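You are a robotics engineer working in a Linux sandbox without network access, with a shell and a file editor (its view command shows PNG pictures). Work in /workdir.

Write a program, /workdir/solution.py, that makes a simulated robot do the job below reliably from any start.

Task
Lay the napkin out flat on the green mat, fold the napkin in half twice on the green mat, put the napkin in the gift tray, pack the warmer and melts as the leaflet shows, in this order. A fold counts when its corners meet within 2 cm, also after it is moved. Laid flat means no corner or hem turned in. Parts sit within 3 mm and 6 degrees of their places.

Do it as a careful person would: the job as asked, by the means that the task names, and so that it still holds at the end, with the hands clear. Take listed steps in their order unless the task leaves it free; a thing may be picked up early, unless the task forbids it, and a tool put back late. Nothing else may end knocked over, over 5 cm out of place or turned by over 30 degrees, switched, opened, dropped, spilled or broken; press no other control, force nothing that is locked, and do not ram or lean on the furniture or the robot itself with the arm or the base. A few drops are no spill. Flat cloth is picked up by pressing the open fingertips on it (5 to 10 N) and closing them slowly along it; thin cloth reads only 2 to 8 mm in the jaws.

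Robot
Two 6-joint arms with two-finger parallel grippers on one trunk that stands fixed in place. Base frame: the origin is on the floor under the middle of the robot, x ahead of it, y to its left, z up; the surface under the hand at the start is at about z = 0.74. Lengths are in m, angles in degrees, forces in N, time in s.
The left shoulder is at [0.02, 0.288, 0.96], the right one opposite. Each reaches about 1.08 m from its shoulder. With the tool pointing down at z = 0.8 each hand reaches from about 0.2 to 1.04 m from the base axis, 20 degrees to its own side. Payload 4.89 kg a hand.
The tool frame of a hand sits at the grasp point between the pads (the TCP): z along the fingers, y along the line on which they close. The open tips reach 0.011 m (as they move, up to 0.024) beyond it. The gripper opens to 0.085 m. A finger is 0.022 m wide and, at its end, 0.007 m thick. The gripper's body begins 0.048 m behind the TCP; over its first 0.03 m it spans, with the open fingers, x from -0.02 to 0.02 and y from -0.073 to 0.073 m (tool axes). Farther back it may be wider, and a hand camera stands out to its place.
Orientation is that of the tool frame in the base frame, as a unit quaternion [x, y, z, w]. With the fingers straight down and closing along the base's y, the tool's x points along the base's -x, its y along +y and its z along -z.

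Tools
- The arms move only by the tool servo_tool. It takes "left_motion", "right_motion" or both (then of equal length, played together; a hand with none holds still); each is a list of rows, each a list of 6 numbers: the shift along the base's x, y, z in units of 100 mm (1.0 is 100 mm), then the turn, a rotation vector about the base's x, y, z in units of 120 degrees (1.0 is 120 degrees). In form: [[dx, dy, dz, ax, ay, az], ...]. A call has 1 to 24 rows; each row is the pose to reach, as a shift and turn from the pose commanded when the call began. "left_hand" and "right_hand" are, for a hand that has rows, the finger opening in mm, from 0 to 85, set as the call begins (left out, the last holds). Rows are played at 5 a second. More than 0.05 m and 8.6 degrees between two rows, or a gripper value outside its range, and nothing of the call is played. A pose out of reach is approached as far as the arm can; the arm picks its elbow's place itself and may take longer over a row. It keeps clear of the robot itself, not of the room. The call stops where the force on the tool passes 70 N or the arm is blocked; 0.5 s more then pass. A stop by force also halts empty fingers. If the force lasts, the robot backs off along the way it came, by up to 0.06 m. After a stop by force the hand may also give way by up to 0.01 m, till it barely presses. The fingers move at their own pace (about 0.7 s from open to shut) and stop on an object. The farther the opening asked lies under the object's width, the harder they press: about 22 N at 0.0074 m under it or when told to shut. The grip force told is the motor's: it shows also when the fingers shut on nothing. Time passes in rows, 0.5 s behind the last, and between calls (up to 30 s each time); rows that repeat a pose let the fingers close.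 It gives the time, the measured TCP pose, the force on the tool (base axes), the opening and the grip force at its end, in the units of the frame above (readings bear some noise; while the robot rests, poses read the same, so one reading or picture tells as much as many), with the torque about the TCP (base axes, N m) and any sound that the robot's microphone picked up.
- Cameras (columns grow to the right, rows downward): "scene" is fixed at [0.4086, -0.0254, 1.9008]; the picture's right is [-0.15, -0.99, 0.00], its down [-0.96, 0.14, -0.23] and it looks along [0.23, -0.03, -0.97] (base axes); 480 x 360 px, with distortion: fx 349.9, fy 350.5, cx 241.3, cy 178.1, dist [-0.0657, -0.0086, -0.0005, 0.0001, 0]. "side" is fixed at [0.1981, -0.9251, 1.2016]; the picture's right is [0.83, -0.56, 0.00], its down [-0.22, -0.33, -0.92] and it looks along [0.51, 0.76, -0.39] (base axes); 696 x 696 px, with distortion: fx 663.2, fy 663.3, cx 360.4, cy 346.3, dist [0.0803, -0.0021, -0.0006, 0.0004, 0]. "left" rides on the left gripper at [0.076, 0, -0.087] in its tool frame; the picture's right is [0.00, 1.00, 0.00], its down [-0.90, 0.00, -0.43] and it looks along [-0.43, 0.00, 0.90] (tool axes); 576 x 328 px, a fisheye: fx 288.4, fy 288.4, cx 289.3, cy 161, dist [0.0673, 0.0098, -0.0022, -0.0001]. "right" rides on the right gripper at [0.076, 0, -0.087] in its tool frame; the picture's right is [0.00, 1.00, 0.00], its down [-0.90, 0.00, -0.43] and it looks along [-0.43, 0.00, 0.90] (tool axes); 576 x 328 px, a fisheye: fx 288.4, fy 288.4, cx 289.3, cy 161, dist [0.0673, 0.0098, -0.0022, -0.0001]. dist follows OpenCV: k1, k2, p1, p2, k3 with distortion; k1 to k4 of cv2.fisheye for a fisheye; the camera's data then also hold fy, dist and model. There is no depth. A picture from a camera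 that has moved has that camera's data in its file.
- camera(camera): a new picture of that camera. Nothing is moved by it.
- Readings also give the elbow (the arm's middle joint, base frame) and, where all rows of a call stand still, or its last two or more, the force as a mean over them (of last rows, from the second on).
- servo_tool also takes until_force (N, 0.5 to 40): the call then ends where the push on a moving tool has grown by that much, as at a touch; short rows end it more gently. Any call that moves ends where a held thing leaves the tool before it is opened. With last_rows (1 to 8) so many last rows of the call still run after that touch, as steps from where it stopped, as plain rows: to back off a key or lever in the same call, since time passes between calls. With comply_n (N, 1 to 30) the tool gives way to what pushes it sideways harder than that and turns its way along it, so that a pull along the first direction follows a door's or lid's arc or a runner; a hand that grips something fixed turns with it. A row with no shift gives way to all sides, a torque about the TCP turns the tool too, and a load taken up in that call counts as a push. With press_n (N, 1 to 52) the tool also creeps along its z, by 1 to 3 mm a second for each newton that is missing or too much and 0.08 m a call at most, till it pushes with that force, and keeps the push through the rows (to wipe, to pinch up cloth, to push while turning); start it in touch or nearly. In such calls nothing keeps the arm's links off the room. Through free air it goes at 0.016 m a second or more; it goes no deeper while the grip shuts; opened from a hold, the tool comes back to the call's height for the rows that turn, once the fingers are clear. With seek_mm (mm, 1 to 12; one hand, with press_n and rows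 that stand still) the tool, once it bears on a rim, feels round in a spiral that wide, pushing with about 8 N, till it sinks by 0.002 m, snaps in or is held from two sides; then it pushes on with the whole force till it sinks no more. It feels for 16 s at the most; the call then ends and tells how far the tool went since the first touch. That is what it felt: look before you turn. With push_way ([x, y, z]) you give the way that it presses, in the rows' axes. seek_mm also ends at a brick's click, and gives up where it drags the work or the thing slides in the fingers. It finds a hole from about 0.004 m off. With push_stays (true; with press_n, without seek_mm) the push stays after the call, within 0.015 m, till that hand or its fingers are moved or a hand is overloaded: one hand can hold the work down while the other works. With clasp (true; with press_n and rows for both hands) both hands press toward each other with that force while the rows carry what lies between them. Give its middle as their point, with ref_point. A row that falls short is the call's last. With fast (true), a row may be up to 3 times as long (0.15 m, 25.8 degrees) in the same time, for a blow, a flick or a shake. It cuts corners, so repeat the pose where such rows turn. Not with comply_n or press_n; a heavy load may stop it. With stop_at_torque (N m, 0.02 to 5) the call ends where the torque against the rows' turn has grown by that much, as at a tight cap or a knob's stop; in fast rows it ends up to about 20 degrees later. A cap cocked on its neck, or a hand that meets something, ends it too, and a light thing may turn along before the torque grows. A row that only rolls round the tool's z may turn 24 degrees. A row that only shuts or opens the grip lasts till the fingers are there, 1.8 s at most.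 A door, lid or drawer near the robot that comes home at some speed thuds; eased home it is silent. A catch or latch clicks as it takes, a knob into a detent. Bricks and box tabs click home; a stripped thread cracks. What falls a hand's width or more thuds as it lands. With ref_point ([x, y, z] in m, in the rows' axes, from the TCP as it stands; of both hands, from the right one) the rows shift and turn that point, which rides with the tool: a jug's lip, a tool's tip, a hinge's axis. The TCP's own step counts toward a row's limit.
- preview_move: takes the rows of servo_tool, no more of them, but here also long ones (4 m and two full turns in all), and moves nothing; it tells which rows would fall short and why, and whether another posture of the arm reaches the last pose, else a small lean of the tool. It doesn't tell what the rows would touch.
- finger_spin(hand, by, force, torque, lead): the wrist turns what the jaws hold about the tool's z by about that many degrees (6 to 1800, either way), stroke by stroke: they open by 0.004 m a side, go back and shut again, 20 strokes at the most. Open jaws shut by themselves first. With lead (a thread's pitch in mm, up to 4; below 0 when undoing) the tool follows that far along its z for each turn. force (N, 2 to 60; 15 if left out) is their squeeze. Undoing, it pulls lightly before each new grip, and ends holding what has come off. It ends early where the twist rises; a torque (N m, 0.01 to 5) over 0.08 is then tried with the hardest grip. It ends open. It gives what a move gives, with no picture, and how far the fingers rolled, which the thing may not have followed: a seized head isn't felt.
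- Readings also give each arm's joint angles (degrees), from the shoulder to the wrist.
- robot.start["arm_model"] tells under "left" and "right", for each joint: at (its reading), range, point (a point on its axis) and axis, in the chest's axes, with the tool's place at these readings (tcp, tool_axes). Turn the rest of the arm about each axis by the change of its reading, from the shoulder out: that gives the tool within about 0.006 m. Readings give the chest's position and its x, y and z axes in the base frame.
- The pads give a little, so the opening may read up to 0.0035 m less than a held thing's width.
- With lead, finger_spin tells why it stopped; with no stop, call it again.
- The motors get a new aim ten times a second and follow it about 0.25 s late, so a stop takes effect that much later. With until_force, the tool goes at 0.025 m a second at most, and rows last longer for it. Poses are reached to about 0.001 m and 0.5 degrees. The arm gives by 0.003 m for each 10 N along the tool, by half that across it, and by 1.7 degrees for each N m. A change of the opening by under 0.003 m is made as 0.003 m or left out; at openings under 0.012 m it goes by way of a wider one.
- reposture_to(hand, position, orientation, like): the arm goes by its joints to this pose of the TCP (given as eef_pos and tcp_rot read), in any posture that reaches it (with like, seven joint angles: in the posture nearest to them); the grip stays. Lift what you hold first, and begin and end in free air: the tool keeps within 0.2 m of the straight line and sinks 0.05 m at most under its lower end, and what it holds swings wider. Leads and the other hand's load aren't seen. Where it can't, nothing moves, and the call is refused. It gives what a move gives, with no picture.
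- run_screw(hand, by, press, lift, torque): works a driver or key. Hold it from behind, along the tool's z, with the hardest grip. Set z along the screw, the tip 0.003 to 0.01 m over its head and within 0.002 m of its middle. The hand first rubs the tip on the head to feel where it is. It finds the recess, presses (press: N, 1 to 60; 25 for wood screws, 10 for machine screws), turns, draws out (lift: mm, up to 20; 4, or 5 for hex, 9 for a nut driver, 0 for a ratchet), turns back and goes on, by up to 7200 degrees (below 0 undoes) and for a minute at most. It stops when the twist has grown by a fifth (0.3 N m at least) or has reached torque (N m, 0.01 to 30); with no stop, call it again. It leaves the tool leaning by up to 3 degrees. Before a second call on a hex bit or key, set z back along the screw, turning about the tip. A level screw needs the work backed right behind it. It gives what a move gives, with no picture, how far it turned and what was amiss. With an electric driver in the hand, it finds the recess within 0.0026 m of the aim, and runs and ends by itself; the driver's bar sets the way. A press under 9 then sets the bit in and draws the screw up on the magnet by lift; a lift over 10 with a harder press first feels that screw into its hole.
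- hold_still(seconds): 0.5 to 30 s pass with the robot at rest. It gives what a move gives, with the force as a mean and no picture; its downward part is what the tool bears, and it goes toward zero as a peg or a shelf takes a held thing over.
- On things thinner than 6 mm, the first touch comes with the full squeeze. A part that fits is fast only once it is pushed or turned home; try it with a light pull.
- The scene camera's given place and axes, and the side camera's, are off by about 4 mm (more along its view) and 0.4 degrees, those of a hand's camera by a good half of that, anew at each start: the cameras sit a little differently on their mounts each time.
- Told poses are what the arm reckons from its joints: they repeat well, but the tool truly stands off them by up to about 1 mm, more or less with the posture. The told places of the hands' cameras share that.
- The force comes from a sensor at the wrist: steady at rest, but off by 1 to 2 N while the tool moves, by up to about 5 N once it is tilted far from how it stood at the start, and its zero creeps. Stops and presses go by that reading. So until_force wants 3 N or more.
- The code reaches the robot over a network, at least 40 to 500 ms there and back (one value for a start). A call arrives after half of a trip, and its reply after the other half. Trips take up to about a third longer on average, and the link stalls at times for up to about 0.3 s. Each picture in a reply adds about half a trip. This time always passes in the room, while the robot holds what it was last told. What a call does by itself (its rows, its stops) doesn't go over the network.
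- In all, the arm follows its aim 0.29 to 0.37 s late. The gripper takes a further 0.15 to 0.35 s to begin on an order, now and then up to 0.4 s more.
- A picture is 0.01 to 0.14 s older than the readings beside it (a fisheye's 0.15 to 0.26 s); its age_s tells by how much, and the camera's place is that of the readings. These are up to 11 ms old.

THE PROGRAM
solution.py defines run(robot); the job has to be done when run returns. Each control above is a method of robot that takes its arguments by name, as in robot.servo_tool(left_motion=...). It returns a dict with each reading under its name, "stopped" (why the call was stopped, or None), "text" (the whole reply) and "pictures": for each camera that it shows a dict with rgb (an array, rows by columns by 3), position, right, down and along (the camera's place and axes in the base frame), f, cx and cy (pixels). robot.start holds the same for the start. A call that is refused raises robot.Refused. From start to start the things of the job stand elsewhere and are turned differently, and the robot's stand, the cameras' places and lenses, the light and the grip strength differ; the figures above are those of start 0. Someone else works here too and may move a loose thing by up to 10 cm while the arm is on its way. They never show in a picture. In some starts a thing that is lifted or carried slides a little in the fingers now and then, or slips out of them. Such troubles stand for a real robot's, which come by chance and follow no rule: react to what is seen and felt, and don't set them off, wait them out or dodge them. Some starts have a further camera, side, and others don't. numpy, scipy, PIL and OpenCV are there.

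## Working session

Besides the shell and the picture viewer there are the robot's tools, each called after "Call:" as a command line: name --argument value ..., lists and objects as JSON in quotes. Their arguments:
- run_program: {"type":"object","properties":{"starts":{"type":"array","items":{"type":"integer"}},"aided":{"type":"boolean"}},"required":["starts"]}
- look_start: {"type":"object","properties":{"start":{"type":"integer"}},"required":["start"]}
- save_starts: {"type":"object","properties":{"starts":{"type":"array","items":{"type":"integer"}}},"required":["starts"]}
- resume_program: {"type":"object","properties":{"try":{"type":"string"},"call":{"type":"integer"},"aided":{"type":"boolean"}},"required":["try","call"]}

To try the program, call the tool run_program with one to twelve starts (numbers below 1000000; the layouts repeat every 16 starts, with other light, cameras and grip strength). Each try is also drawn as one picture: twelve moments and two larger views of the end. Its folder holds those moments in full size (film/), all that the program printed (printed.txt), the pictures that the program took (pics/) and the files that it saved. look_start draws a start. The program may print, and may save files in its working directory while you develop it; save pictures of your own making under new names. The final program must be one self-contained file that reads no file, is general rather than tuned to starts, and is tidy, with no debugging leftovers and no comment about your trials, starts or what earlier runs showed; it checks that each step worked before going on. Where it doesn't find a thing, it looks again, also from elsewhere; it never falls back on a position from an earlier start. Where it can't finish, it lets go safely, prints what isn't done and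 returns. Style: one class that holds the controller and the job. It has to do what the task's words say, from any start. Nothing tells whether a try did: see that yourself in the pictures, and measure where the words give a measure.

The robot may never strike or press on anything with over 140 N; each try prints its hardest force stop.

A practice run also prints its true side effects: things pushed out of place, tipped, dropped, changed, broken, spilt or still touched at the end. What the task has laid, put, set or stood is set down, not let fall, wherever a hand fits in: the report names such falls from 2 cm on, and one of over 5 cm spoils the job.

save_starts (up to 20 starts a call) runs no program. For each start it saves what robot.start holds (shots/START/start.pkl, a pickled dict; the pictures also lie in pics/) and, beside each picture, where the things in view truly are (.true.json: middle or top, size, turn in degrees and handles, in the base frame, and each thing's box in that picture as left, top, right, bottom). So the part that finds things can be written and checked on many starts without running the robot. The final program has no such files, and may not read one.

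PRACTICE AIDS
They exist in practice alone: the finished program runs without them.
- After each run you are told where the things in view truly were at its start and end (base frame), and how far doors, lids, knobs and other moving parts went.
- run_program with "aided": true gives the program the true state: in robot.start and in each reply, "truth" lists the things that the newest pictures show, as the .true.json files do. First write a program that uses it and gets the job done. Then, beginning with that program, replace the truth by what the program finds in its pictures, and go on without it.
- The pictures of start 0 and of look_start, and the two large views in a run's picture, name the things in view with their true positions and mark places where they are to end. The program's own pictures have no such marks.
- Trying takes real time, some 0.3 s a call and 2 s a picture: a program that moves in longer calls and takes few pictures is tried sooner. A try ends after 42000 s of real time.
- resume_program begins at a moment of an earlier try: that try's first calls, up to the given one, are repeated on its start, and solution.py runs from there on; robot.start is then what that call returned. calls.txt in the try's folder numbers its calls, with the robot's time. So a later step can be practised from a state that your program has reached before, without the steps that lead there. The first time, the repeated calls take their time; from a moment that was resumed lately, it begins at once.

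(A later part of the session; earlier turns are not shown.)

```bash
cd /workdir; cat src/d_cloth.py
```

```text
    # ------------------------------------------------------------------ handling the napkin

    PRESS_OFF, EDGE2, INSET = True, False, 0.027

    def on_mat(self, x, y):
        return self.mat + (x, y)

    def park(self, hand):
        return self.aim(hand, self.on_mat(-0.12, 0.27) if hand == "left" else self.on_mat(-0.17, -0.44), 1.0)

    def survey(self):
        """Look down on the whole mat with the left hand, the right one out of the way."""
        self.go({"left": [self.raised("left", 0.86), self.aim("left", self.on_mat(-0.11, 0.02), 1.17)],
                 "right": [self.raised("right", 0.86), self.park("right")]}, grip=dict.fromkeys(HANDS, 85))
        return self.see_cloth(self.look("left"))

    def right_view(self):
        """Look at the near half of the mat with the right hand, while the left one holds the napkin."""
        self.go({"right": [self.raised("right", 0.86), self.aim("right", self.on_mat(-0.19, -0.12), 1.02, 30)]},
                grip={"right": 85})
        return self.see_cloth(self.look("right"))

    def pinch_pose(self, hand, xy, up, yaw, pitch=0.0):
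        """Fingertips level over xy; to reach, the hand leans along its heading and turns outward."""
        out = heading(xy - ARM_AXIS[hand])
        for share in np.linspace(0.0, 1.0, 10):
            way = yaw + share * wrap(out - yaw, 180)
            for more in np.arange(0, 14 + 20 * share, 2):
                slant = pitch + more * np.sign(unit(way) @ unit(out))
                pose = self.placed(xy, TABLE + up + 0.011 * abs(np.sin(np.radians(slant))), way, slant * unit(way), TIP)
                if self.reaches(hand, pose + (0, 0, 0.07, 0, 0, 0)):
                    return pose
        return pose

    def awkward(self, hand, xy, inward):
        """From 0 up: how badly a hand gets at a place, for its reach and for the leaflet."""
        pose = self.pinch_pose(hand, xy, 0.0, inward)
        by_leaflet = xy[0] > self.mat[0] + 0.17 and xy[1] < self.mat[1] - 0.1
        return abs(wrap(pose[3] - inward, 180)) / 30 + norm(pose[4:]) / 40 + 2 * by_leaflet

    def hover(self, spots, opening, turn=0.0, pitch=0.0):
        """Open the jaws over spots of the napkin. spots: hand -> (xy, way in which the cloth will leave).

        turn is how far the hands will have to turn afterwards.
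        """
        poses = {}
        for hand, (xy, inward) in spots.items():
            facing = self.facing(hand, xy)
            options = [facing + wrap(inward + flip - facing) for flip in (0, 180)]
            yaw = min(options, key=lambda yaw: max(abs(yaw - facing), abs(yaw + turn - facing), 160))
            poses[hand] = [self.raised(hand, 0.85), self.pinch_pose(hand, xy, 0.075, yaw, pitch)]
        self.go(poses, grip=dict.fromkeys(spots, opening))

    def nip(self, spots, pitch=0.0, press=True):
        """From hovering, set the open fingertips on the spots and shut them. Returns the hands that got nothing."""
        yaws = {hand: self.pose(hand)[3] + wrap(inward - self.pose(hand)[3], 180) for hand, (_, inward) in spots.items()}
        self.go({hand: self.pinch_pose(hand, xy, 0.005 if press else 0.009, yaws[hand], pitch)
                 for hand, (xy, _) in spots.items()}, speed=0.15)
        if press:
            self.bear_down(spots, 6)
            self.stay(spots, grip=0, press_n=6)
        else:
            self.stay(spots, grip=0)
        for hand, (_, inward) in spots.items():
            self.twist[hand] = inward - self.pose(hand)[3]
        return [hand for hand in spots if not self.holds(hand)]

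    def pinch(self, targets, inset, turn=0.0, corner=True):
        """Pinch the napkin up at points of its outline. targets: hand -> (point, way into the napkin)."""
        for deeper in (0.0, 0.008):
            spots = {hand: (point + inset * unit(inward), inward) for hand, (point, inward) in targets.items()}
            self.hover(spots, 38, turn)
            for hand, (point, inward) in targets.items():
                cloth = self.see_cloth(self.look(hand))
                near = np.zeros((0, 2)) if cloth is None else cloth["outline"][norm(cloth["outline"] - point) < 0.028]
                if len(near) < 8:
                    return False
                point = near[np.argmin(near @ unit(inward) if corner else norm(near - point))]
                spots[hand] = (point + (inset + deeper) * unit(inward), inward)
            targets = {hand: targets[hand] for hand in self.nip(spots)}
            if not targets:
                return True
            self.let_go(targets)
        return False

    def bear_down(self, hands, force):
        for _ in range(4):
            self.stay(hands, 3, press_n=force)
            if all(self.now[hand + "_ft_force"][2] > 0.7 * force for hand in hands):
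                break

    def holds(self, hand):
        return 0.0003 < self.width(hand) < 0.018

    def holding(self, hand, xy, up, inward, pitch=0.0):
        """A pose with the fingertips `up` over xy and the held cloth leaving them along inward."""
        now = self.pose(hand)[3]
        yaw = now + wrap(inward - self.twist[hand] - now)
        z = TABLE + up + 0.011 * abs(np.sin(np.radians(pitch)))
        return self.aim(hand, xy, z, yaw, pitch * unit(inward), TIP)

    def abreast(self, middle, up, way, span, pitch=0.0, splay=45):
        """Poses for both hands on one edge of the napkin, which lies square to way."""
        side = 1 if -135 < wrap(way) <= 45 else -1
        return {hand: self.holding(hand, middle + sign * span / 2 * unit(way + 90), up, way - sign * splay, pitch)
                for hand, sign in (("left", side), ("right", -side))}

    def carry(self, stations, speed=0.22):
        """Take the napkin through stations; tells whether the hands still hold it."""
        stopped = self.go({hand: [station[hand] for station in stations] for hand in stations[0]}, speed=speed)
        return not stopped and all(self.holds(hand) for hand in stations[0])

    def grip_point(self, hand):
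        pose = self.pose(hand)
        return pose[:3] + self.attitude(pose).apply([0.0, 0.0, TIP])

    def grip_middle(self):
        return (self.grip_point("left")[:2] + self.grip_point("right")[:2]) / 2

    def span(self):
        return norm(self.grip_point("left")[:2] - self.grip_point("right")[:2])

    def tension(self):
        across = unit(heading(self.grip_point("left") - self.grip_point("right")))
        return (np.array(self.now["right_ft_force"]) - self.now["left_ft_force"])[:2] @ across / 2

    def tauten(self, station, span, most, step):
        """Move the hands apart until the cloth between them pulls. station: span -> poses. Returns the span then."""
        while self.tension() < 0.8 and span < most:
            span = min(span + step, most)
            if not self.carry([station(span)]):
                return None
        return span

    def let_go(self, hands, opening=36, flatten=False):
        if flatten:
            self.bear_down(hands, 3)
            self.stay(hands, grip=opening, press_n=3)
        else:
            self.stay(hands, grip=opening)
        self.go({hand: self.raised(hand, 0.85) for hand in hands})

    def abandon(self):
        """Lay whatever is still held down on the mat."""
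        lifted = [hand for hand in HANDS if self.holds(hand) and self.pose(hand)[2] > TABLE + 0.08]
        others = [hand for hand in HANDS if hand not in lifted]
        if others:
            self.let_go(others)
        if lifted:
            poses = {hand: self.pose(hand) for hand in lifted}
            middle = np.mean([pose[:2] for pose in poses.values()], 0)
            if others:
                self.go({others[0]: [self.raised(others[0], 0.9), self.park(others[0])]})
            self.go({hand: [self.raised(hand, TABLE + 0.4)]
                     + [self.aim(hand, pose[:2] - middle + self.on_mat(x, 0.02), TABLE + up, pose[3])
                        for x, up in ((-0.18, 0.4), (0.08, 0.04))] for hand, pose in poses.items()})
            self.let_go(lifted)

    # ------------------------------------------------------------------ spreading the napkin

    def trail(self, cloth, tip):
        """Hang the napkin by a tip in front of the table and draw it back over the edge.

        Its lowest corner is wiped out straight and ends nearest to the robot.
        """
        inward, fill = self.inward_at(cloth, tip)
        facing = self.facing("left", self.mat)
        yaw = facing + wrap(inward - facing)
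        turn = min((wrap(-160 - inward) + more for more in (-360, 0, 360)),
                   key=lambda turn: min(max(abs(yaw + flip - facing), abs(yaw + flip + turn - facing), 160)
                                        for flip in (-180, 0, 180)) + abs(turn) / 1000)
        self.note("tip", cloth, [tip])
        if not self.pinch({"left": (tip, inward)}, 0.027 if fill > 0.2 else 0.034, turn):
            return False
        yaw = self.pose("left")[3]

        def at(xy, up, share=1.0):
            return {"left": self.aim("left", xy, TABLE + up, yaw + share * turn, ahead=TIP)}

        brink = self.on_mat(-0.35, -0.1)
        return (self.carry([at(tip + 0.04 * unit(inward), 0.15, 0.0), at(self.on_mat(-0.1, -0.04), 0.47, 0.0)])
                and self.carry([at(brink, 0.47), at(brink, 0.21)])
                and self.carry([at(self.on_mat(-0.15, -0.08), 0.2), at(self.on_mat(0.11, 0.04), 0.09),
                                at(self.on_mat(0.23, 0.12), 0.015)]))

    def open_up(self, cloth, avoid):
        """From any heap to a napkin that lies roughly square."""
        def bluntness(point):
            inward, fill = self.inward_at(cloth, point)
            return fill + 0.1 * self.awkward("left", point, inward) + 0.3 * sum(norm(point - old) < 0.04 for old in avoid)

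        tip = min(cloth["outline"][::4], key=bluntness)
        avoid.append(tip)
        for _ in range(4):
            if not self.trail(cloth, tip):
                return False
            cloth, grip = self.right_view(), self.grip_point("left")[:2]
            if cloth is None:
                return False
            tip = cloth["outline"][np.argmax(norm(cloth["outline"] - grip))]
            self.note(f"trail L={norm(tip - grip):.3f}", cloth, [tip])
            if norm(tip - grip) > 0.4:
                break
            self.let_go(["left"])
            self.go({"right": self.park("right")})
        else:
            return False

        ring = cloth["outline"][np.abs(norm(cloth["outline"] - tip) - 0.095) < 0.002]
        hem = ring[np.argmin(ring @ unit(heading(grip - tip) + 90))]
        if not self.pinch({"right": (hem, self.inward_at(cloth, hem, 0.03)[0])}, 0.015, corner=False):
            return False
        span = self.span() - 0.005

        def at(x, up):
            return self.abreast(self.on_mat(x, span / 2 - 0.14), up, 0, span, splay=80)

        if not (self.carry([{hand: self.raised(hand, 0.9) for hand in HANDS}, at(-0.1, 0.31)])
                and self.carry([at(-0.34, 0.31), at(-0.34, 0.19)])
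                and self.carry([at(-0.17, 0.18), at(0.07, 0.04), at(0.11, 0.012)])):
            return False
        line = heading(self.grip_point("left") - self.grip_point("right"))
        self.let_go(["right"])
        cloth, grip = self.right_view(), self.grip_point("left")[:2]
        if cloth is None:
            return False
        tip = cloth["outline"][np.argmax(cloth["outline"] @ unit(line + 90))]
        self.note(f"corner d={norm(tip - grip):.3f}", cloth, [tip])
        return (0.22 < norm(tip - grip) < 0.35 and self.pinch({"right": (tip, self.inward_at(cloth, tip)[0])}, self.INSET)
                and self.lay(0, min(self.span(), 0.275)))

    def lay(self, way, span):
        """With two neighbouring corners held, hang the napkin and lay it out along x."""
        high = self.on_mat(-0.03, 0.0)
        if not self.carry([{hand: self.raised(hand, 0.86) for hand in HANDS}, self.abreast(high, 0.34, way, span)]):
            return False
        span = self.tauten(lambda wide: self.abreast(high, 0.34, way, wide), span, NAPKIN + 0.003 - 1.41 * self.INSET, 0.007)
        if span is None:
            return False
        self.note(f"hang span {span:.3f}", side=True)
        pitch = 0 if self.PRESS_OFF else 22

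        def at(x, up, pitch=0.0):
            return self.abreast(self.on_mat(x, 0.0 if way else 0.02), up, way, span, pitch)

        if way:
            laid = (self.carry([at(-0.34, 0.34), at(-0.34, 0.24)])
                    and self.carry([at(-0.15, 0.22), at(0.075, 0.05), at(0.115, 0.008)]))
        else:
            laid = (self.carry([at(0.17, 0.315)])
                    and self.carry([at(0.15, 0.29), at(0.06, 0.245), at(-0.15, 0.04, pitch), at(-0.172, 0.006, pitch)]))
        if laid:
            self.let_go(HANDS, 38, self.PRESS_OFF and max(norm(self.pose(hand)[4:]) for hand in HANDS) < 6)
        return laid

    @staticmethod
    def hem_targets(corners, first):
        """Which hand takes which end of the hem that runs from the corner `first` to the next one."""
        one, other = corners[first]["tip"], corners[(first + 1) % 4]["tip"]
        way = heading(other - one) + 90
        ends = [(one, way - 45), (other, way + 45)]
        return dict(zip(HANDS, ends[::-1] if first in (1, 2) else ends))

    def spread(self):
        """Lay the napkin out flat. Returns how it lies then, or None."""
        avoid, tried = [], []
        for _ in range(12):
            cloth = self.survey()
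            if cloth is None:
                return None
            corners, (sides, stray) = self.corners(cloth), self.measure(cloth)
            self.note("flat %d " % self.is_flat(cloth) + " ".join("%.1f" % c["flaw"] for c in corners)
                      + f" {np.round(sides * 1000).astype(int)} {stray:.3f}", cloth, [c["tip"] for c in corners])
            if self.is_flat(cloth):
                return cloth
            if self.now["clock"] > 300:
                return None

            def doubt(first):
                targets = self.hem_targets(corners, first).items()
                return (min(corners[first]["flaw"], 2) + min(corners[(first + 1) % 4]["flaw"], 2)
                        + abs(sides[first] - NAPKIN) / 0.02 + 0.7 * tried.count(first) + 0.3 * (first > 0)
                        + sum(self.awkward(hand, point + 0.03 * unit(inward), inward) for hand, (point, inward) in targets))

            first = min(range(4), key=doubt)
            if cloth["area"] > 0.062 and sides[first] > 0.24 and len(tried) < (5 if cloth["area"] > 0.09 else 3):
                tried.append(first)
                self.w("hem", first, [round(doubt(k), 1) for k in range(4)])
                done = (self.pinch(self.hem_targets(corners, first), self.INSET, 90 * (first % 2))
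                        and self.lay(180 * (first in (1, 2)), min(self.span(), 0.29)))
            else:
                tried = []
                done = self.open_up(cloth, avoid)
            if not done:
                self.note("abandon")
                self.abandon()
        return None

    # ------------------------------------------------------------------ folding the napkin

    def close_tips(self, hand, corners):
        """The tips of corners again, from the hand that hovers by them."""
        seen = self.see_cloth(self.look(hand))
        near = [seen and self.corner_near(seen, corner["tip"], corner["inward"], 0.025) for corner in corners]
        return np.array([corner["tip"] for corner in near]) if all(near) else None

    def fold(self, cloth, second):
        """Pinch both ends of the middle line, let the halves hang together and draw them down on the mat."""
        corners = self.corners(cloth)
        way, pitch, goal = (0, 8, self.on_mat(0.02, -0.03)) if second else (-90, 0, self.on_mat(-0.025, -0.095))
        hems = dict(zip(HANDS, [[corners[k] for k in hem] for hem in (((3, 0), (1, 2)) if second else ((2, 3), (0, 1)))]))
        tips = {hand: np.array([corner["tip"] for corner in hem]) for hand, hem in hems.items()}

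        def spots():
            left, right = tips["left"].mean(0), tips["right"].mean(0)
            line = heading(tips["left"][1] - tips["left"][0]) + 90 if second else heading(right - left)
            length = (right - left) @ unit(line)
            return {"left": (left + 0.02 * unit(line), line),
                    "right": (left + (length - (0.014 if second else 0.02)) * unit(line), line + 180)}

        self.hover(spots(), 44 if second else 38, pitch=pitch)
        tips = {hand: self.close_tips(hand, hems[hand]) for hand in HANDS}
        self.w("tips", [None if t is None else np.round((t - self.mat) * 1000).tolist() for t in tips.values()])
        if any(pair is None for pair in tips.values()) or self.nip(spots(), pitch):
            return False
        start, span = self.grip_middle(), self.span() + (0.0 if second else 0.004)

        def at(origin, along, up, wide=None):
            return self.abreast(origin + along * unit(way), up, way, wide or span, pitch, splay=90)

        back = -0.33 if second and self.EDGE2 else -0.23
        if not self.carry([at(start, 0.0, 0.06, self.span()), at(start, 0.0, 0.19), at(goal, back, 0.19)], 0.15):
            return False
        span = self.tauten(lambda wide: at(goal, back, 0.19, wide), span, span + (0.008 if second else 0.016), 0.004)
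        if span is None:
            return False
        self.note(f"hang {span:.3f}", side=True)
        touchdown = [at(goal, -0.22, 0.16), at(goal, -0.14, 0.135)]
        if second and self.EDGE2:
            touchdown = [at(goal, back, 0.115), at(goal, -0.14, 0.11)]
        if not self.carry([*touchdown, at(goal, -0.09, 0.1), at(goal, 0.0, 0.016 if second else 0.011)], 0.14):
            return False
        self.stay(HANDS, grip=24)
        self.carry([at(goal, 0.0, 0.1)] if second else [at(goal, 0.04, 0.009), at(goal, 0.045, 0.09)], 0.12)
        return True

    def stow(self, cloth):
        """Take the folded napkin by its last fold and draw it over the tray's rim into the bay."""
        ends = self.corners(cloth)[:1:-1]
        tips = [corner["tip"] for corner in ends]

        def spots():
            line = heading(tips[1] - tips[0])
            back = 0.015 * unit(line - 90)
            return {"left": (tips[0] + back + 0.019 * unit(line), line), "right": (tips[1] + back - 0.015 * unit(line), line + 180)}

        self.hover(spots(), 50, pitch=8)
        close = [self.close_tips(hand, [corner]) for hand, corner in zip(HANDS, ends)]
        if any(tip is None for tip in close):
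            return False
        tips = [tip[0] for tip in close]
        self.w("tips", np.round((np.array(tips) - self.mat) * 1000).tolist())
        if norm(tips[0] - tips[1]) < 0.15 or self.nip(spots(), 8, press=False):
            return False
        start, span, bay = self.grip_middle(), self.span(), self.on_mat(-0.113, -0.357)

        def at(origin, along, up):
            return self.abreast(origin + (along, 0.0), up, 0, span, 8, splay=90)

        if not self.carry([at(start, -0.04, 0.08), at(start, -0.1, 0.22), at(bay, -0.16, 0.22)], 0.16):
            return False
        self.note("hang", side=True)
        if not self.carry([at(bay, -0.16, 0.165), at(bay, -0.05, 0.14), at(bay, 0.03, 0.075), at(bay, 0.066, 0.034)], 0.12):
            return False
        self.let_go(HANDS, 24)
        return True
```

```bash
cd /workdir; cat src/x_common.py src/z_dev.py src/run7.py src/run9.py src/run4.py
```

```text
def reach(w): return 0.0245-0.057*(0.9954-np.sqrt(1-(w/114-0.096)**2))
def tn(c,text,cam='scene'):
    c.look(cam); c.note(text)
def tc(c): return np.array(c.true('napkin')['own_corners'])[:,:2]
def pair(c,mid,up,line,span,pitch,lean=(0,0),ahead=TIP,yaws=None):
    """hands on a line that runs from the left hand to the right one"""
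    out={}
    for h,s,way,p in (('left',-1,line,pitch[0]),('right',1,line+180,pitch[1])):
        now=c.pose(h)[3] if yaws is None else yaws[h]
        out[h]=c.aim(h,mid+s*span/2*unit(line),TABLE+up+0.011*abs(np.sin(np.radians(p))),now+wrap(way-now,180),p*unit(way)+lean,ahead)
    return out
def shift(c,v,dz=0.0,**k):
    row=[[*(v*10).tolist(),dz*10,0,0,0]]
    return c.call('servo_tool',left_motion=row,right_motion=row,**k)
def scoop(c,a,b,inward,deep,gap,tilt,pitch,yaws,force=4,steps=1):
    """a, b: points of the fold for left and right; inward: way into the cloth"""
    line=heading(b-a); span=norm(b-a); w=(deep+gap)*1000; u=unit(inward); mid=(a+b)/2+(deep-gap)/2*u
    c.go({h:[c.raised(h,0.84),p] for h,p in pair(c,mid,0.05,line,span,pitch,tilt*u,yaws=yaws).items()},grip=dict.fromkeys(HANDS,w))
    c.go(pair(c,mid,0.005,line,span,pitch,tilt*u),0.15); c.bear_down(HANDS,force); c.shots()
    if steps>1:
        shift(c,u*(w-16)/2000,left_hand=16.0,right_hand=16.0,press_n=force); w=16; c.shots()
    shift(c,u*(w/2000-0.002),left_hand=0.0,right_hand=0.0,press_n=force); c.shots(); c.note('scooped')
def scoop2(c,a,b,inward,deep,gap,tilt,pitch,yaws,force=4,mid_w=36,more=5):
    line=heading(b-a); span=norm(b-a); w=(deep+gap)*1000; u=unit(inward); mid=(a+b)/2+(deep-gap)/2*u
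    c.go({h:[c.raised(h,0.84),p] for h,p in pair(c,mid,0.05,line,span,pitch,tilt*u,yaws=yaws).items()},grip=dict.fromkeys(HANDS,w))
    c.go(pair(c,mid,0.004+reach(w)-TIP,line,span,pitch,tilt*u),0.15); c.bear_down(HANDS,force); c.shots()
    shift(c,u*(w-mid_w)/2000,left_hand=float(mid_w),right_hand=float(mid_w),press_n=force); c.shots(); c.note('half')
    row=[[*(u*(mid_w/2000-0.004)*10).tolist(),0,more*u[1]/120,-more*u[0]/120,0]]
    c.call('servo_tool',left_motion=row,right_motion=row,left_hand=0.0,right_hand=0.0,press_n=force); c.shots(); c.note('scooped')


import time, json, os
class Dev(GiftPacker):
    def __init__(self, robot):
        super().__init__(robot); self.t0=time.time(); self.k=0; self.truth=robot.start.get('truth'); self.logf=open('log.txt','w'); self.released=None; self.npic=0
    def w(self,*a): print(f"[{time.time()-self.t0:.0f}s c{self.now['clock']}]",*a,file=self.logf,flush=True)
    def call(self,name,**a):
        r=super().call(name,**a); n=self.now
        self.w('  ',name,{k:(len(v) if k.endswith('motion') else v) for k,v in a.items()},'STOP '+str(r) if r else '',*[f"|{h[0]} {np.round(self.pose(h),4).tolist()[:3]}{np.round(self.pose(h)[3:]).tolist()} F{n[h+'_ft_force']} w{n[h+'_width']} g{n[h+'_grasp_force']}" for h in HANDS if h+'_motion' in a])
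        known=('clock','left','right','chest')
        for line in n['text'].split('\n'):
            if not line.startswith(known): self.w('      TEXT',line[:300])
        return r
    def look(self,camera):
        r=self.robot.camera(camera=camera); self.truth=r.get('truth') or self.truth; self.npic+=1
        self.w('   look',camera,self.npic); self.pic=self.unmasked(camera,r['pictures'][camera])
        with open('truth.txt','a') as f: print(json.dumps({'cam':camera,'n':self.npic,'pos':list(self.pic['position']),'truth':r.get('truth'),'mat':None if self.mat is None else list(self.mat),**{h:[list(self.pose(h)),self.width(h)] for h in HANDS}}),file=f)
        return self.pic
    def shots(self,hands=HANDS):
        for h in hands: self.look(h)
    def true(self,name):
        for t in self.truth or []:
            if t['name']==name and 'top' not in t: return t
    def note(self,text,cloth=None,marks=(),side=False):
        if side:
            try: self.look('side')
            except Exception: pass
        n=self.true('napkin'); self.k+=1
        self.w(f'N{self.k}',text,'' if cloth is None else f"area {cloth['area']:.4f}",'' if not n else f"TRUE open {n['lies_open']} top {n['top_z']} "+str(np.round((np.array(n['own_corners'])-[*self.mat,TABLE])*1000).astype(int).tolist()))
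        if cloth is not None:
            im=cloth['rgb'].astype(np.uint8).copy(); o=cloth['xy'][0,0]
            px=lambda p:(int((p[1]-o[1])/CELL),int((p[0]-o[0])/CELL))
            for p in marks: cv2.circle(im,px(p),7,(0,0,255),2)
            if n:
                for p in n['own_corners']: cv2.circle(im,px(p),3,(0,255,255),-1)
            im=np.ascontiguousarray(im[::-1,::-1][50:,40:]); cv2.putText(im,text[:30],(3,50),0,0.7,(255,255,255),2)
            cv2.imwrite(f'n{self.k:02d}.png',im[...,::-1])
def run(robot):
    c=Dev(robot)
    c.mat=np.array([0.648,0.148]); Y={'left':-90,'right':90}; P=(0,16); DEEP=0.034
    cloth=c.see_cloth(c.look('left')); c.note('fold1',cloth); K=np.array([k['tip'] for k in c.corners(cloth)])
    u=unit(heading(K[1]-K[0]))
    scoop(c,K[0]+0.016*u,K[1]-0.018*u,heading(u)+90,DEEP,0.008,3,P,Y,5)
    F,span,line=c.grip_middle(),c.span(),heading(u); inset=(c.grip_point('left')[:2]-K[0])@u
    at=lambda x,up,ln=-90: pair(c,F+(x,0),up,ln,span,P)
    c.carry([at(0.01,0.025,line),at(0.03,0.06,line)],0.12); c.shots(); c.note('lifted')
    if min(c.width(h) for h in HANDS)<0.0005: return
    c.carry([at(0.06,0.2),at(0.02,0.33),at(0,0.335)],0.2); c.note('hang',side=True)
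    c.carry([at(0.01,0.31),at(0.09,0.283),at(0.15,0.235),at(0.3,0.1)],0.16); c.note('laid',side=True)
    c.carry([at(0.25,0.115),at(0.17,0.11),at(0.12,0.085)],0.16)
    tips={}
    for h,way in (('left',-45),('right',45)):
        cl=c.see_cloth(c.look(h)); o=cl['outline']; tips[h]=o[np.argmin(o@unit(way))]; c.note('tail',cl,[tips[h]])
    c.w('tips',[np.round((t-c.mat)*1000).tolist() for t in tips.values()])
    line=heading(tips['right']-tips['left']); G=tips['left']+(inset+span/2+0.002)*unit(line)+0.027*unit(line+90)
    c.carry([pair(c,G+(0.02,0),0.045,line,span,P),pair(c,G,0.013,line,span,P)],0.1); c.shots(); c.note('down')
    c.let_go(HANDS,44); c.shots(); c.note('released')
    cloth=c.survey(); c.note('fold2',cloth); K=np.array([k['tip'] for k in c.corners(cloth)])
    c.w('K',np.round((K-c.mat)*1000).tolist())
    u=unit(heading(K[1]-K[0]))
    scoop(c,K[0]+0.018*u,K[1]-0.018*u,heading(u)+90,0.038,0.008,4,P,Y,5)
    start,span,line=c.grip_middle(),c.span(),heading(u); bay=c.on_mat(-0.113,-0.355)
    at=lambda o,al,up,ln=-90: pair(c,o-(al,0),up,ln,span,P)
    c.carry([at(start,-0.01,0.025,line),at(start,-0.04,0.06,line)],0.12); c.shots(); c.note('lifted')
    c.carry([at(start,-0.08,0.14),at(start,-0.09,0.21),at(bay,-0.13,0.21)],0.16); c.note('hang',side=True)
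    c.carry([at(bay,-0.13,0.16),at(bay,-0.06,0.13),at(bay,0.012,0.07),at(bay,0.047,0.032)],0.12); c.note('in',side=True)
    c.let_go(HANDS,44); c.shots()
    c.go({'left':c.park('left'),'right':c.aim('right',c.on_mat(-0.14,-0.355),0.98)},grip={'right':85}); c.look('right'); c.note('end',side=True)
def run(robot):
    c=Dev(robot)
    c.mat=np.array([0.648,0.148]); Y={'left':-90,'right':90}; P=(0,16); DEEP=0.034
    cloth=c.see_cloth(c.look('left')); c.note('fold1',cloth); K=np.array([k['tip'] for k in c.corners(cloth)])
    u=unit(heading(K[1]-K[0]))
    scoop(c,K[0]+0.019*u,K[1]-0.018*u,heading(u)+90,DEEP,0.008,3,P,Y,5)
    F,span,line=c.grip_middle(),c.span(),heading(u); inset=(c.grip_point('left')[:2]-K[0])@u
    at=lambda x,up,lean=0: pair(c,F+(x,0),up,line,span,P,(lean,0))
    c.carry([at(0.01,0.025),at(0.04,0.06)],0.12); c.shots(); c.note('lifted')
    if min(c.width(h) for h in HANDS)<0.0005: return
    c.carry([at(0.09,0.1),at(0.15,0.11),at(0.22,0.075,-15)],0.14)
    tips={}
    for h,way in (('left',45),('right',-45)):
        cl=c.see_cloth(c.look(h)); o=cl['outline']; tips[h]=o[np.argmax(o@unit(way))]; c.note('tail',cl,[tips[h]])
    c.w('tips',[np.round((t-c.mat)*1000).tolist() for t in tips.values()])
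    line=heading(tips['right']-tips['left']); G=tips['left']+(inset+span/2+0.001)*unit(line)-0.022*unit(line+90)
    to=lambda x,up,lean: pair(c,G+(x,0),up,line,span,P,(lean,0))
    c.carry([to(-0.015,0.035,-20),to(0,0.011,-20)],0.1); c.shots(); c.note('down')
    c.stay(HANDS,grip=24); c.shots(); c.note('opened')
    c.carry([to(0.015,0.013,-10),to(0.036,0.013,0),to(0.04,0.06,0)],0.08); c.shots(); c.note('released')
    cloth=c.survey(); c.note('fold2',cloth); K=c.corners(cloth); tip=K[3]['tip']; way=K[3]['inward']-360*(K[3]['inward']>0)
    c.w('K',np.round((tip-c.mat)*1000).tolist(),way)
    spot=tip+0.02*unit(way); L=['left']
    P=lambda xy,up,yaw=way,lean=0: {'left':c.aim('left',xy,TABLE+up,yaw,lean*unit(yaw+180),TIP)}
    c.go(P(spot,0.06),grip={'left':76}); c.go(P(spot,-0.003),0.15); c.bear_down(L,4); c.shots(L)
    for a,b in ((76,56),(56,34),(34,0)):
        c.call('servo_tool',left_motion=[[0,0,10*(reach(b)-reach(a))*0.8,0,0,0]],left_hand=float(b),press_n=4); c.shots(L); c.note(f'nose {b}')
    c.carry([P(spot+0.01*unit(way),0.025),P(spot+0.04*unit(way),0.07)],0.12); c.shots(L); c.note('lifted',side=True)
    bay=c.on_mat(-0.113,-0.355); d=unit(45)
    c.carry([P(spot+0.1*unit(way),0.19,way,20),P(spot+0.12*unit(way),0.27,-135,30),P(bay-0.1*d,0.27,-135,30)],0.16); c.note('hang',side=True)
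    c.carry([P(bay-0.1*d,0.225,-135,30),P(bay-0.02*d,0.18,-135,25),P(bay+0.05*d,0.1,-135,10)],0.12); c.note('half',side=True)
    c.carry([P(bay+0.098*d,0.028,-135,0)],0.12); c.note('in',side=True)
    c.let_go(L,50); c.shots(L)
    c.go({'left':c.park('left'),'right':c.aim('right',c.on_mat(-0.18,-0.355),0.98)},grip={'right':85}); c.look('right'); c.note('end',side=True)

def run(robot):
    c=Dev(robot)
    c.mat=c.find_mat([c.unmasked(k,robot.start['pictures'][k]) for k in ('scene','left')])
    j=int(os.getcwd().split('start')[-1]) if 'start' in os.getcwd() else 0
    c.PRESS_OFF=j%2==0; c.EDGE2=j//2%2==1
    c.w('mat',c.mat,'VAR press',c.PRESS_OFF,'edge2',c.EDGE2,os.getcwd())
    cloth=c.spread()
    if cloth is None: return
    for step in (0,1,2):
        for attempt in range(2):
            ok=c.fold(cloth,step==1) if step<2 else c.stow(cloth)
            if ok: break
            c.note('FAILED',side=True); c.shots(); c.abandon(); cloth=c.survey()
            if not (c.is_folded(cloth,step) if step else c.is_flat(cloth)): return
        if step<2:
            cloth=c.survey(); sides,stray=c.measure(cloth); c.note(f'fold{step+1} {c.is_folded(cloth,step+1)} {np.round(sides*1000).astype(int)} {stray:.3f}',cloth)
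            if cloth['area']>0.075/(step+1): return
    c.go({'left':c.park('left'),'right':c.aim('right',c.on_mat(-0.14,-0.355),0.98)},grip={'right':85}); c.look('right'); c.note('end')
```

```bash
cd /workdir; cat runs/022_start8/log.txt | cut -c1-330 | sed -n 1,45p; cat lg.sh; ls runs/022_start8 runs/022_start8/pics
```

```text
[2s c112.4]    look left 1
[2s c112.4] N1 fold1 area 0.0576 TRUE open 0.5 top 0.753 [[-188, 52, 4], [144, 52, 1], [142, 59, 1], [-188, 56, 5]]
[9s c117.2]    servo_tool {'left_motion': 17, 'left_hand': 28.0}  |l [0.4078, 0.1991, 0.8141][-89.0, 57.0, 1.0] F[1.1, 1.2, 2.5] w0.0281 g0.0
[16s c120.7]    servo_tool {'right_motion': 13, 'right_hand': 38.0}  |r [0.4696, 0.0494, 0.8151][91.0, 3.0, 10.0] F[-0.4, 0.3, -0.2] w0.038 g0.0
[20s c122.2]    servo_tool {'right_motion': 3}  |r [0.4692, 0.0489, 0.7688][91.0, 3.0, 10.0] F[-0.4, 0.1, -0.2] w0.038 g0.2
[28s c123.7]    servo_tool {'press_n': 5, 'right_motion': 3}  |r [0.4694, 0.0492, 0.7652][91.0, 3.0, 10.0] F[-0.4, -2.1, 4.3] w0.038 g1.1
[43s c125.4]    servo_tool {'right_motion': 1, 'right_hand': 0.0, 'press_n': 5}  |r [0.4875, 0.0502, 0.7669][91.0, 3.0, 11.0] F[-1.1, -1.4, 9.4] w0.0015 g33.8
[43s c125.4] N2 scooped  TRUE open 0.5 top 0.753 [[-188, 52, 4], [144, 52, 1], [142, 59, 1], [-188, 56, 5]]
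[52s c126.5]    servo_tool {'right_motion': 4, 'left_motion': 4}  |l [0.4074, 0.1964, 0.8116][-89.0, 57.0, 1.0] F[1.4, 2.1, 2.5] w0.0281 g0.1 |r [0.4873, 0.0501, 0.7711][91.0, 2.0, 10.0] F[-0.9, 0.4, -0.4] w0.0015 g33.9
[56s c126.5]    look left 2
[61s c126.5]    look right 3
[66s c126.5]    look side 4
[66s c126.5] N3 lifted  TRUE open 0.49 top 0.761 [[-192, 36, 3], [143, 53, 1], [141, 60, 1], [-193, 41, 4]]
[81s c128.6]    servo_tool {'left_motion': 8}  |l [0.4073, 0.1964, 0.8116][-89.0, 57.0, 1.0] F[1.5, 1.8, 2.5] w0.0281 g0.1
[85s c128.6]    look left 5
[91s c128.6]    look side 6
[91s c128.6] N4 in  TRUE open 0.49 top 0.761 [[-192, 36, 3], [143, 53, 1], [141, 60, 1], [-193, 41, 4]]
[108s c130.5]    servo_tool {'left_motion': 9}  |l [0.4073, 0.1963, 0.8116][-89.0, 57.0, 1.0] F[1.4, 1.6, 2.8] w0.0281 g0.1
[114s c130.5]    look left 7
[114s c130.5] N5 half  TRUE open 0.49 top 0.761 [[-192, 36, 3], [143, 53, 1], [141, 60, 1], [-193, 41, 4]]
[133s c131.9]    servo_tool {'left_motion': 8}  |l [0.4073, 0.1963, 0.8116][-89.0, 57.0, 1.0] F[1.5, 1.7, 2.4] w0.0281 g0.0
[139s c131.9]    look left 8
[147s c131.9]    look side 9
[147s c131.9] N6 traced  TRUE open 0.49 top 0.761 [[-192, 36, 3], [143, 53, 1], [141, 60, 1], [-193, 41, 4]]
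[169s c134.1]    servo_tool {'left_motion': 1, 'left_hand': 0.0}  |l [0.4073, 0.1963, 0.8116][-89.0, 57.0, 1.0] F[1.3, 1.9, 2.7] w0.0 g26.7
[174s c134.1]    look left 10
[174s c134.1] N7 shut  TRUE open 0.49 top 0.761 [[-192, 36, 3], [143, 53, 1], [141, 60, 1], [-193, 41, 4]]
#!/bin/sh
# lg.sh RUN : compact log
sed -E "s/servo_tool //; s/'(left|right)_motion': /\1/g; s/'(left|right)_hand': /g/g; s/'//g; s/, /,/g; s/\.0([],])/\1/g; s/ +/ /g" $1/log.txt | grep -v ' look ' | cut -c1-${2:-230}
runs/022_start8:
calls.txt
film
film.png
log.txt
n01.png
pics
printed.txt
solution.py
truth.txt

runs/022_start8/pics:
075_left.json
075_left.png
084_left.json
084_left.png
085_right.json
085_right.png
086_side.json
086_side.png
088_left.json
088_left.png
089_side.json
089_side.png
092_left.json
092_left.png
094_left.json
094_left.png
095_side.json
095_side.png
097_left.json
097_left.png
```

```bash
cd /workdir; tail -25 runs/022_start8/calls.txt | cut -c1-400; cat runs/022_start8/printed.txt | tail; cat lefts.py sides.py
```

```text
51 102.1 s camera
52 105.5 s servo_tool
53 107.0 s servo_tool
54 109.3 s servo_tool
55 112.4 s servo_tool
56 112.7 s camera
57 117.2 s servo_tool
58 120.7 s servo_tool
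59 122.2 s servo_tool
60 123.7 s servo_tool
61 125.4 s servo_tool
62 126.5 s servo_tool
63 126.8 s camera
64 127.1 s camera
65 127.4 s camera
66 128.6 s servo_tool
67 128.9 s camera
68 129.2 s camera
69 130.5 s servo_tool
70 130.7 s camera
71 131.9 s servo_tool
72 132.1 s camera
73 132.5 s camera
74 134.1 s servo_tool
75 134.3 s camera
import cv2,glob,numpy as np,sys
fs=sorted(glob.glob(sys.argv[2]+f'/pics/*_{sys.argv[3]}.png'))[int(sys.argv[4]):]
ims=[]
for f in fs:
    im=cv2.resize(cv2.imread(f)[68:,158:418],(340,340),interpolation=cv2.INTER_CUBIC); cv2.putText(im,f.split('/')[-1][:-4],(2,14),0,0.5,(0,255,255),1); ims.append(im)
while len(ims)%6: ims.append(0*ims[0])
cv2.imwrite(sys.argv[1],np.vstack([np.hstack(ims[i:i+6]) for i in range(0,len(ims),6)]))
import cv2,glob,numpy as np,sys
fs=sorted(glob.glob(sys.argv[2]+'/pics/*_side.png'))
ims=[cv2.resize(cv2.imread(f)[200:500,170:470],None,fx=1.6,fy=1.6,interpolation=cv2.INTER_CUBIC) for f in fs]
while len(ims)%3: ims.append(0*ims[0])
cv2.imwrite(sys.argv[1],np.vstack([np.hstack(ims[i:i+3]) for i in range(0,len(ims),3)]))
```

View /workdir/runs/022_start8/pics/089_side.png

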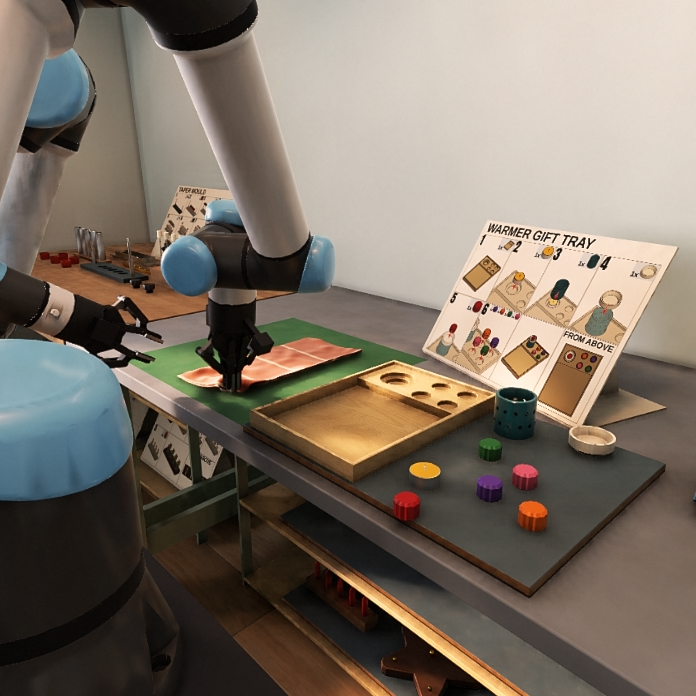

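```bash
cd /workdir; for r in 018 020 021; do echo == $r; ./lg.sh runs/${r}_start8 200 | grep -E ' N[0-9]|K |tips|g0,|STOP|TEXT'; done; python3 lefts.py v/l21.png runs/021_start8 left 0; ls runs/021_start8/pics/*png | wc -l; cat src/run10.py
```

```text
== 018
[2s c112.4] N1 fold1 area 0.0576 TRUE open 0.5 top 0.753 [[-188,52,4],[144,52,1],[142,59,1],[-188,56,5]]
[76s c125.1] {left1,right1,g0,g0,press_n: 5} |l [0.4886,0.1836,0.7654][-89,3,0] F[-1.6,0,8.6] w0.0053 g13.4 |r [0.492,0.0485,0.7663][91,3,16] F[-1.5,-0.7,9.9] w0.0027 g4.5
[86s c125.1] N2 scooped TRUE open 0.46 top 0.76 [[-159,51,5],[146,52,1],[145,59,1],[-159,54,9]]
[114s c127.5] N3 lifted TRUE open 0.42 top 0.814 [[-129,52,59],[146,52,1],[145,59,1],[-129,55,63]]
[145s c130.9] N4 hang TRUE open 0.06 top 1.092 [[-157,50,338],[-154,46,24],[-146,54,29],[-158,53,342]]
[186s c134.9] N5 laid TRUE open 0.39 top 0.858 [[143,50,103],[-112,42,2],[-104,51,1],[143,54,107]]
[217s c137.6] N6 tail area 0.0109 TRUE open 0.25 top 0.843 [[-37,51,88],[-113,42,2],[-104,51,1],[-37,54,92]]
[222s c137.6] N7 tail area 0.0176 TRUE open 0.25 top 0.843 [[-37,51,88],[-113,42,2],[-104,51,1],[-37,54,92]]
[222s c137.6] tips [[-113,44],[-106,-114]]
[256s c140.4] N8 down TRUE open 0.25 top 0.77 [[-86,42,15],[-112,43,2],[-103,51,1],[-86,45,20]]
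[277s c144.3] N9 released TRUE open 0.25 top 0.759 [[-109,40,12],[-112,43,1],[-103,51,1],[-108,45,14]]
[286s c148.5] N10 fold2 area 0.0297 TRUE open 0.25 top 0.759 [[-109,40,12],[-112,43,1],[-103,51,1],[-108,45,14]]
[286s c148.5] K [[-116,41],[-107,-118],[60,-115],[49,53]]
[375s c160.1] {left1,right1,g0,g0,press_n: 5} |l [0.5683,0.172,0.7661][-87,4,0] F[-1.2,-0.5,11] w0.0027 g22.9 |r [0.577,0.046,0.7668][93,3,16] F[-0.5,0,8.1] w0.0095 g32.5
[388s c160.1] N11 scooped TRUE open 0.23 top 0.77 [[-80,33,23],[-80,43,2],[-99,47,1],[-83,43,30]]
[424s c162.5] N12 lifted TRUE open 0.24 top 0.823 [[-39,34,75],[-46,39,49],[-93,50,1],[-41,43,83]]
[485s c167.5] N13 hang TRUE open 0.16 top 0.977 [[17,-286,230],[10,-280,203],[-2,-205,1],[16,-276,237]]
[540s c171.3] N14 in TRUE open 0.3 top 0.799 [[-161,-286,52],[-165,-281,23],[-5,-211,4],[-162,-277,59]]
[588s c179.1] N15 end TRUE open 0.33 top 0.794 [[-187,-282,26],[-175,-280,19],[-6,-210,5],[-187,-275,27]]
== 020
[2s c112.4] N1 fold1 area 0.0576 TRUE open 0.5 top 0.753 [[-188,52,4],[144,52,1],[142,59,1],[-188,56,5]]
[80s c123.6] {left1,right1,g0,g0,press_n: 5} |l [0.4888,0.1816,0.7652][-89,3,0] F[0.6,-0.3,7.5] w0.0061 g10.6 |r [0.4915,0.0484,0.7666][91,3,16] F[-0.8,0.5,5.8] w0.0027 g29.0
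[94s c123.6] N2 scooped TRUE open 0.46 top 0.758 [[-160,53,2],[145,52,1],[143,59,1],[-161,54,5]]
[132s c126.3] N3 lifted TRUE open 0.41 top 0.812 [[-120,52,57],[145,52,1],[143,59,1],[-121,53,58]]
[175s c129.7] N4 tail area 0.0116 TRUE open 0.26 top 0.829 [[62,53,75],[145,52,1],[143,59,1],[61,54,76]]
[182s c129.7] N5 tail area 0.0152 TRUE open 0.26 top 0.829 [[62,53,75],[145,52,1],[143,59,1],[61,54,76]]
[182s c129.7] tips [[140,59],[145,-105]]
[242s c133.2] N6 down TRUE open 0.24 top 0.767 [[118,57,13],[147,51,1],[145,57,4],[119,56,15]]
[271s c135.4] N7 opened TRUE open 0.24 top 0.768 [[123,60,27],[146,52,1],[145,59,1],[123,60,28]]
[294s c138.5] N8 released TRUE open 0.25 top 0.759 [[139,64,16],[147,52,1],[145,59,1],[140,64,15]]
[304s c143] N9 fold2 area 0.0279 TRUE open 0.25 top 0.759 [[139,64,16],[147,52,1],[145,59,1],[140,64,15]]
[304s c143] K [142,57] -135.0
[360s c154.9] N10 nose 56 TRUE open 0.24 top 0.761 [[141,67,15],[144,54,1],[143,60,1],[145,65,13]]
[374s c157.1] N11 nose 34 TRUE open 0.24 top 0.773 [[142,67,29],[143,57,1],[141,61,2],[140,64,7]]
[426s c163.3] {left1,g0,press_n: 4} |l [0.7763,0.1915,0.7651][-135,-0,-1] F[0.4,-0.3,4] w0.0053 g5.2
[430s c163.3] N12 nose 0 TRUE open 0.21 top 0.779 [[153,54,34],[139,54,1],[141,56,6],[138,54,14]]
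[469s c165.6] N13 lifted TRUE open 0.18 top 0.842 [[123,25,100],[109,26,67],[111,28,72],[108,25,80]]
[524s c170.4] N14 hang TRUE open 0.11 top 1.051 [[-73,-262,311],[-75,-249,277],[-75,-249,283],[-81,-254,288]]
[541s c171.8] N15 half TRUE open 0.11 top 1.051 [[-73,-262,311],[-75,-249,277],[-75,-249,283],[-80,-254,288]]
[599s c175.6] N16 in TRUE open 0.13 top 0.81 [[-19,-276,61],[-34,-275,26],[-32,-273,31],[-35,-275,39]]
[686s c184.1] N17 end TRUE open 0.14 top 0.809 [[-4,-269,33],[-36,-279,19],[-31,-273,19],[-29,-273,20]]
== 021
[53s c122.9] N1 fold1 area 0.0576 TRUE open 0.51 top 0.752 [[-179,55,4],[154,51,1],[153,58,1],[-179,60,5]]
[148s c135.1] {left1,right1,g0,g0,press_n: 5} |l [0.5043,0.1722,0.7652][-92,3,-0] F[-0.9,-0.3,11] w0.0027 g24.0 |r [0.4996,0.0535,0.7668][88,4,20] F[0.7,0.4,6.6] w0.0019 g18.5
[160s c135.1] N2 scooped TRUE open 0.44 top 0.77 [[-143,41,12],[145,53,1],[140,63,1],[-142,44,18]]
[198s c137.9] N3 lifted TRUE open 0.38 top 0.825 [[-104,42,66],[145,53,1],[140,63,1],[-103,45,73]]
[249s c141.3] N4 tail area 0.0123 TRUE open 0.23 top 0.842 [[80,41,85],[145,53,1],[140,63,1],[83,44,90]]
[256s c141.3] N5 tail area 0.0143 TRUE open 0.23 top 0.842 [[80,41,85],[145,53,1],[140,63,1],[83,44,91]]
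[256s c141.3] tips [[136,65],[142,-100]]
[289s c144.1] N6 down TRUE open 0.23 top 0.842 [[80,41,85],[145,53,1],[140,63,1],[83,44,91]]
[320s c145.8] N7 opened TRUE open 0.23 top 0.784 [[107,48,28],[146,59,1],[140,67,1],[112,48,37]]
[352s c148.8] N8 released TRUE open 0.26 top 0.777 [[135,59,19],[145,62,1],[138,70,1],[166,68,14]]
[363s c153.3] N9 fold2 area 0.0300 TRUE open 0.26 top 0.777 [[135,59,19],[145,62,1],[138,70,1],[166,68,14]]
[363s c153.3] K [[4,32],[50,-130],[205,-82],[169,65]]
[445s c163] N10 half TRUE open 0.23 top 0.776 [[124,58,19],[141,65,2],[139,69,3],[149,65,13]]
[482s c165.7] {left1,right1,g0,g0,press_n: 5} |l [0.7726,0.1817,0.7662][-77,-8,-2] F[-1.4,0,11.2] w0.0042 g12.6 |r [0.8008,0.0732,0.7669][103,-11,12] F[0.8,1.2,9.7] w0.003 g12.4
[497s c165.7] N11 scooped TRUE open 0.2 top 0.778 [[117,53,21],[123,54,0],[124,61,0],[124,60,13]]
[539s c168.1] N12 lifted TRUE open 0.18 top 0.829 [[85,53,71],[96,56,51],[99,60,51],[93,60,65]]
[636s c173.8] N13 hang TRUE open 0.09 top 0.966 [[-250,-282,208],[-239,-281,187],[-235,-277,187],[-241,-277,202]]
[707s c177.5] N14 in TRUE open 0.21 top 0.805 [[-79,-281,49],[-83,-279,27],[-84,-272,26],[-74,-276,38]]
[736s c179.6] N15 opened TRUE open 0.24 top 0.796 [[-89,-282,44],[-78,-279,19],[-76,-274,20],[-61,-276,34]]
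[767s c186.4] N16 end TRUE open 0.25 top 0.786 [[-80,-281,45],[-78,-279,19],[-76,-274,19],[-54,-274,31]]
29
def run(robot):
    c=Dev(robot)
    c.mat=np.array([0.648,0.148]); Y={'left':-90,'right':90}; P=(0,20); DEEP=0.034
    L=['left']; s=c.on_mat(0.115,0.03)
    c.go({'left':[c.aim('left',s,TABLE+u,-90,(0,0),TIP) for u in (0.05,0.005)]},grip={'left':0}); c.bear_down(L,3)
    c.call('servo_tool',left_motion=[[0.05,0,0,0,0,0],[0.11,0,0,0,0,0]],press_n=3)
    cloth=c.survey(); c.note('fold1',cloth); K=np.array([k['tip'] for k in c.corners(cloth)])
    u=unit(heading(K[1]-K[0]))
    scoop(c,K[0]+0.031*u,K[1]-0.02*u,heading(u)+90,DEEP+0.004,0.008,3,P,Y,5)
    F,span,line=c.grip_middle(),c.span(),heading(u); inset=(c.grip_point('left')[:2]-K[0])@u
    at=lambda x,up,lean=0: pair(c,F+(x,0),up,line,span,P,(lean,0))
    c.carry([at(0.01,0.025),at(0.04,0.06)],0.12); c.shots(); c.note('lifted')
    if min(c.width(h) for h in HANDS)<0.0005: return
    c.carry([at(0.09,0.1),at(0.15,0.11),at(0.22,0.075,-15)],0.14)
    tips={}
    for h,way in (('left',45),('right',-45)):
        cl=c.see_cloth(c.look(h)); o=cl['outline']; tips[h]=o[np.argmax(o@unit(way))]; c.note('tail',cl,[tips[h]])
    c.w('tips',[np.round((t-c.mat)*1000).tolist() for t in tips.values()])
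    line=heading(tips['right']-tips['left']); G=tips['left']+(inset+span/2+0.005)*unit(line)-0.026*unit(line+90)
    to=lambda x,up,lean: pair(c,G+(x,0),up,line,span,P,(lean,0))
    c.carry([to(-0.015,0.035,-20),to(0,0.011,-20)],0.1); c.note('down')
    c.stay(HANDS,grip=24); c.shots(); c.note('opened')
    c.carry([to(0.015,0.012,-10),to(0.04,0.011,0),to(0.045,0.06,0)],0.08); c.shots(); c.note('released')
    cloth=c.survey(); c.note('fold2',cloth); K=np.array([k['tip'] for k in c.corners(cloth)])
    c.w('K',np.round((K-c.mat)*1000).tolist())
    u=unit(heading(K[2]-K[3])); P=(0,14)
    scoop2(c,K[3]+0.019*u,K[2]-0.024*u,heading(u)-90,0.056,0.008,3.2,P,Y,5)
    start,span,line=c.grip_middle(),c.span(),heading(u); bay=c.on_mat(-0.113,-0.355)
    at=lambda o,al,up,ln=-90,lean=0: pair(c,o+(al,0),up,ln,span,P,(lean,0))
    c.carry([at(start,-0.01,0.025,line),at(start,-0.03,0.06,line)],0.12); c.shots(); c.note('lifted')
    c.carry([at(start,-0.07,0.14),at(start,-0.08,0.19),at(bay,-0.135,0.19)],0.16); c.note('hang',side=True)
    c.carry([at(bay,-0.135,0.145),at(bay,-0.06,0.115),at(bay,0.0,0.065,lean=-15),at(bay,0.028,0.032,lean=-25)],0.12); c.note('in',side=True)
    c.stay(HANDS,grip=30); c.note('opened',side=True)
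    c.carry([at(bay,0.05,0.05,lean=-20),at(bay,0.08,0.09)],0.1); c.shots()
    c.go({'left':c.park('left'),'right':c.aim('right',c.on_mat(-0.16,-0.355),0.98)},grip={'right':85}); c.look('right'); c.note('end',side=True)
```

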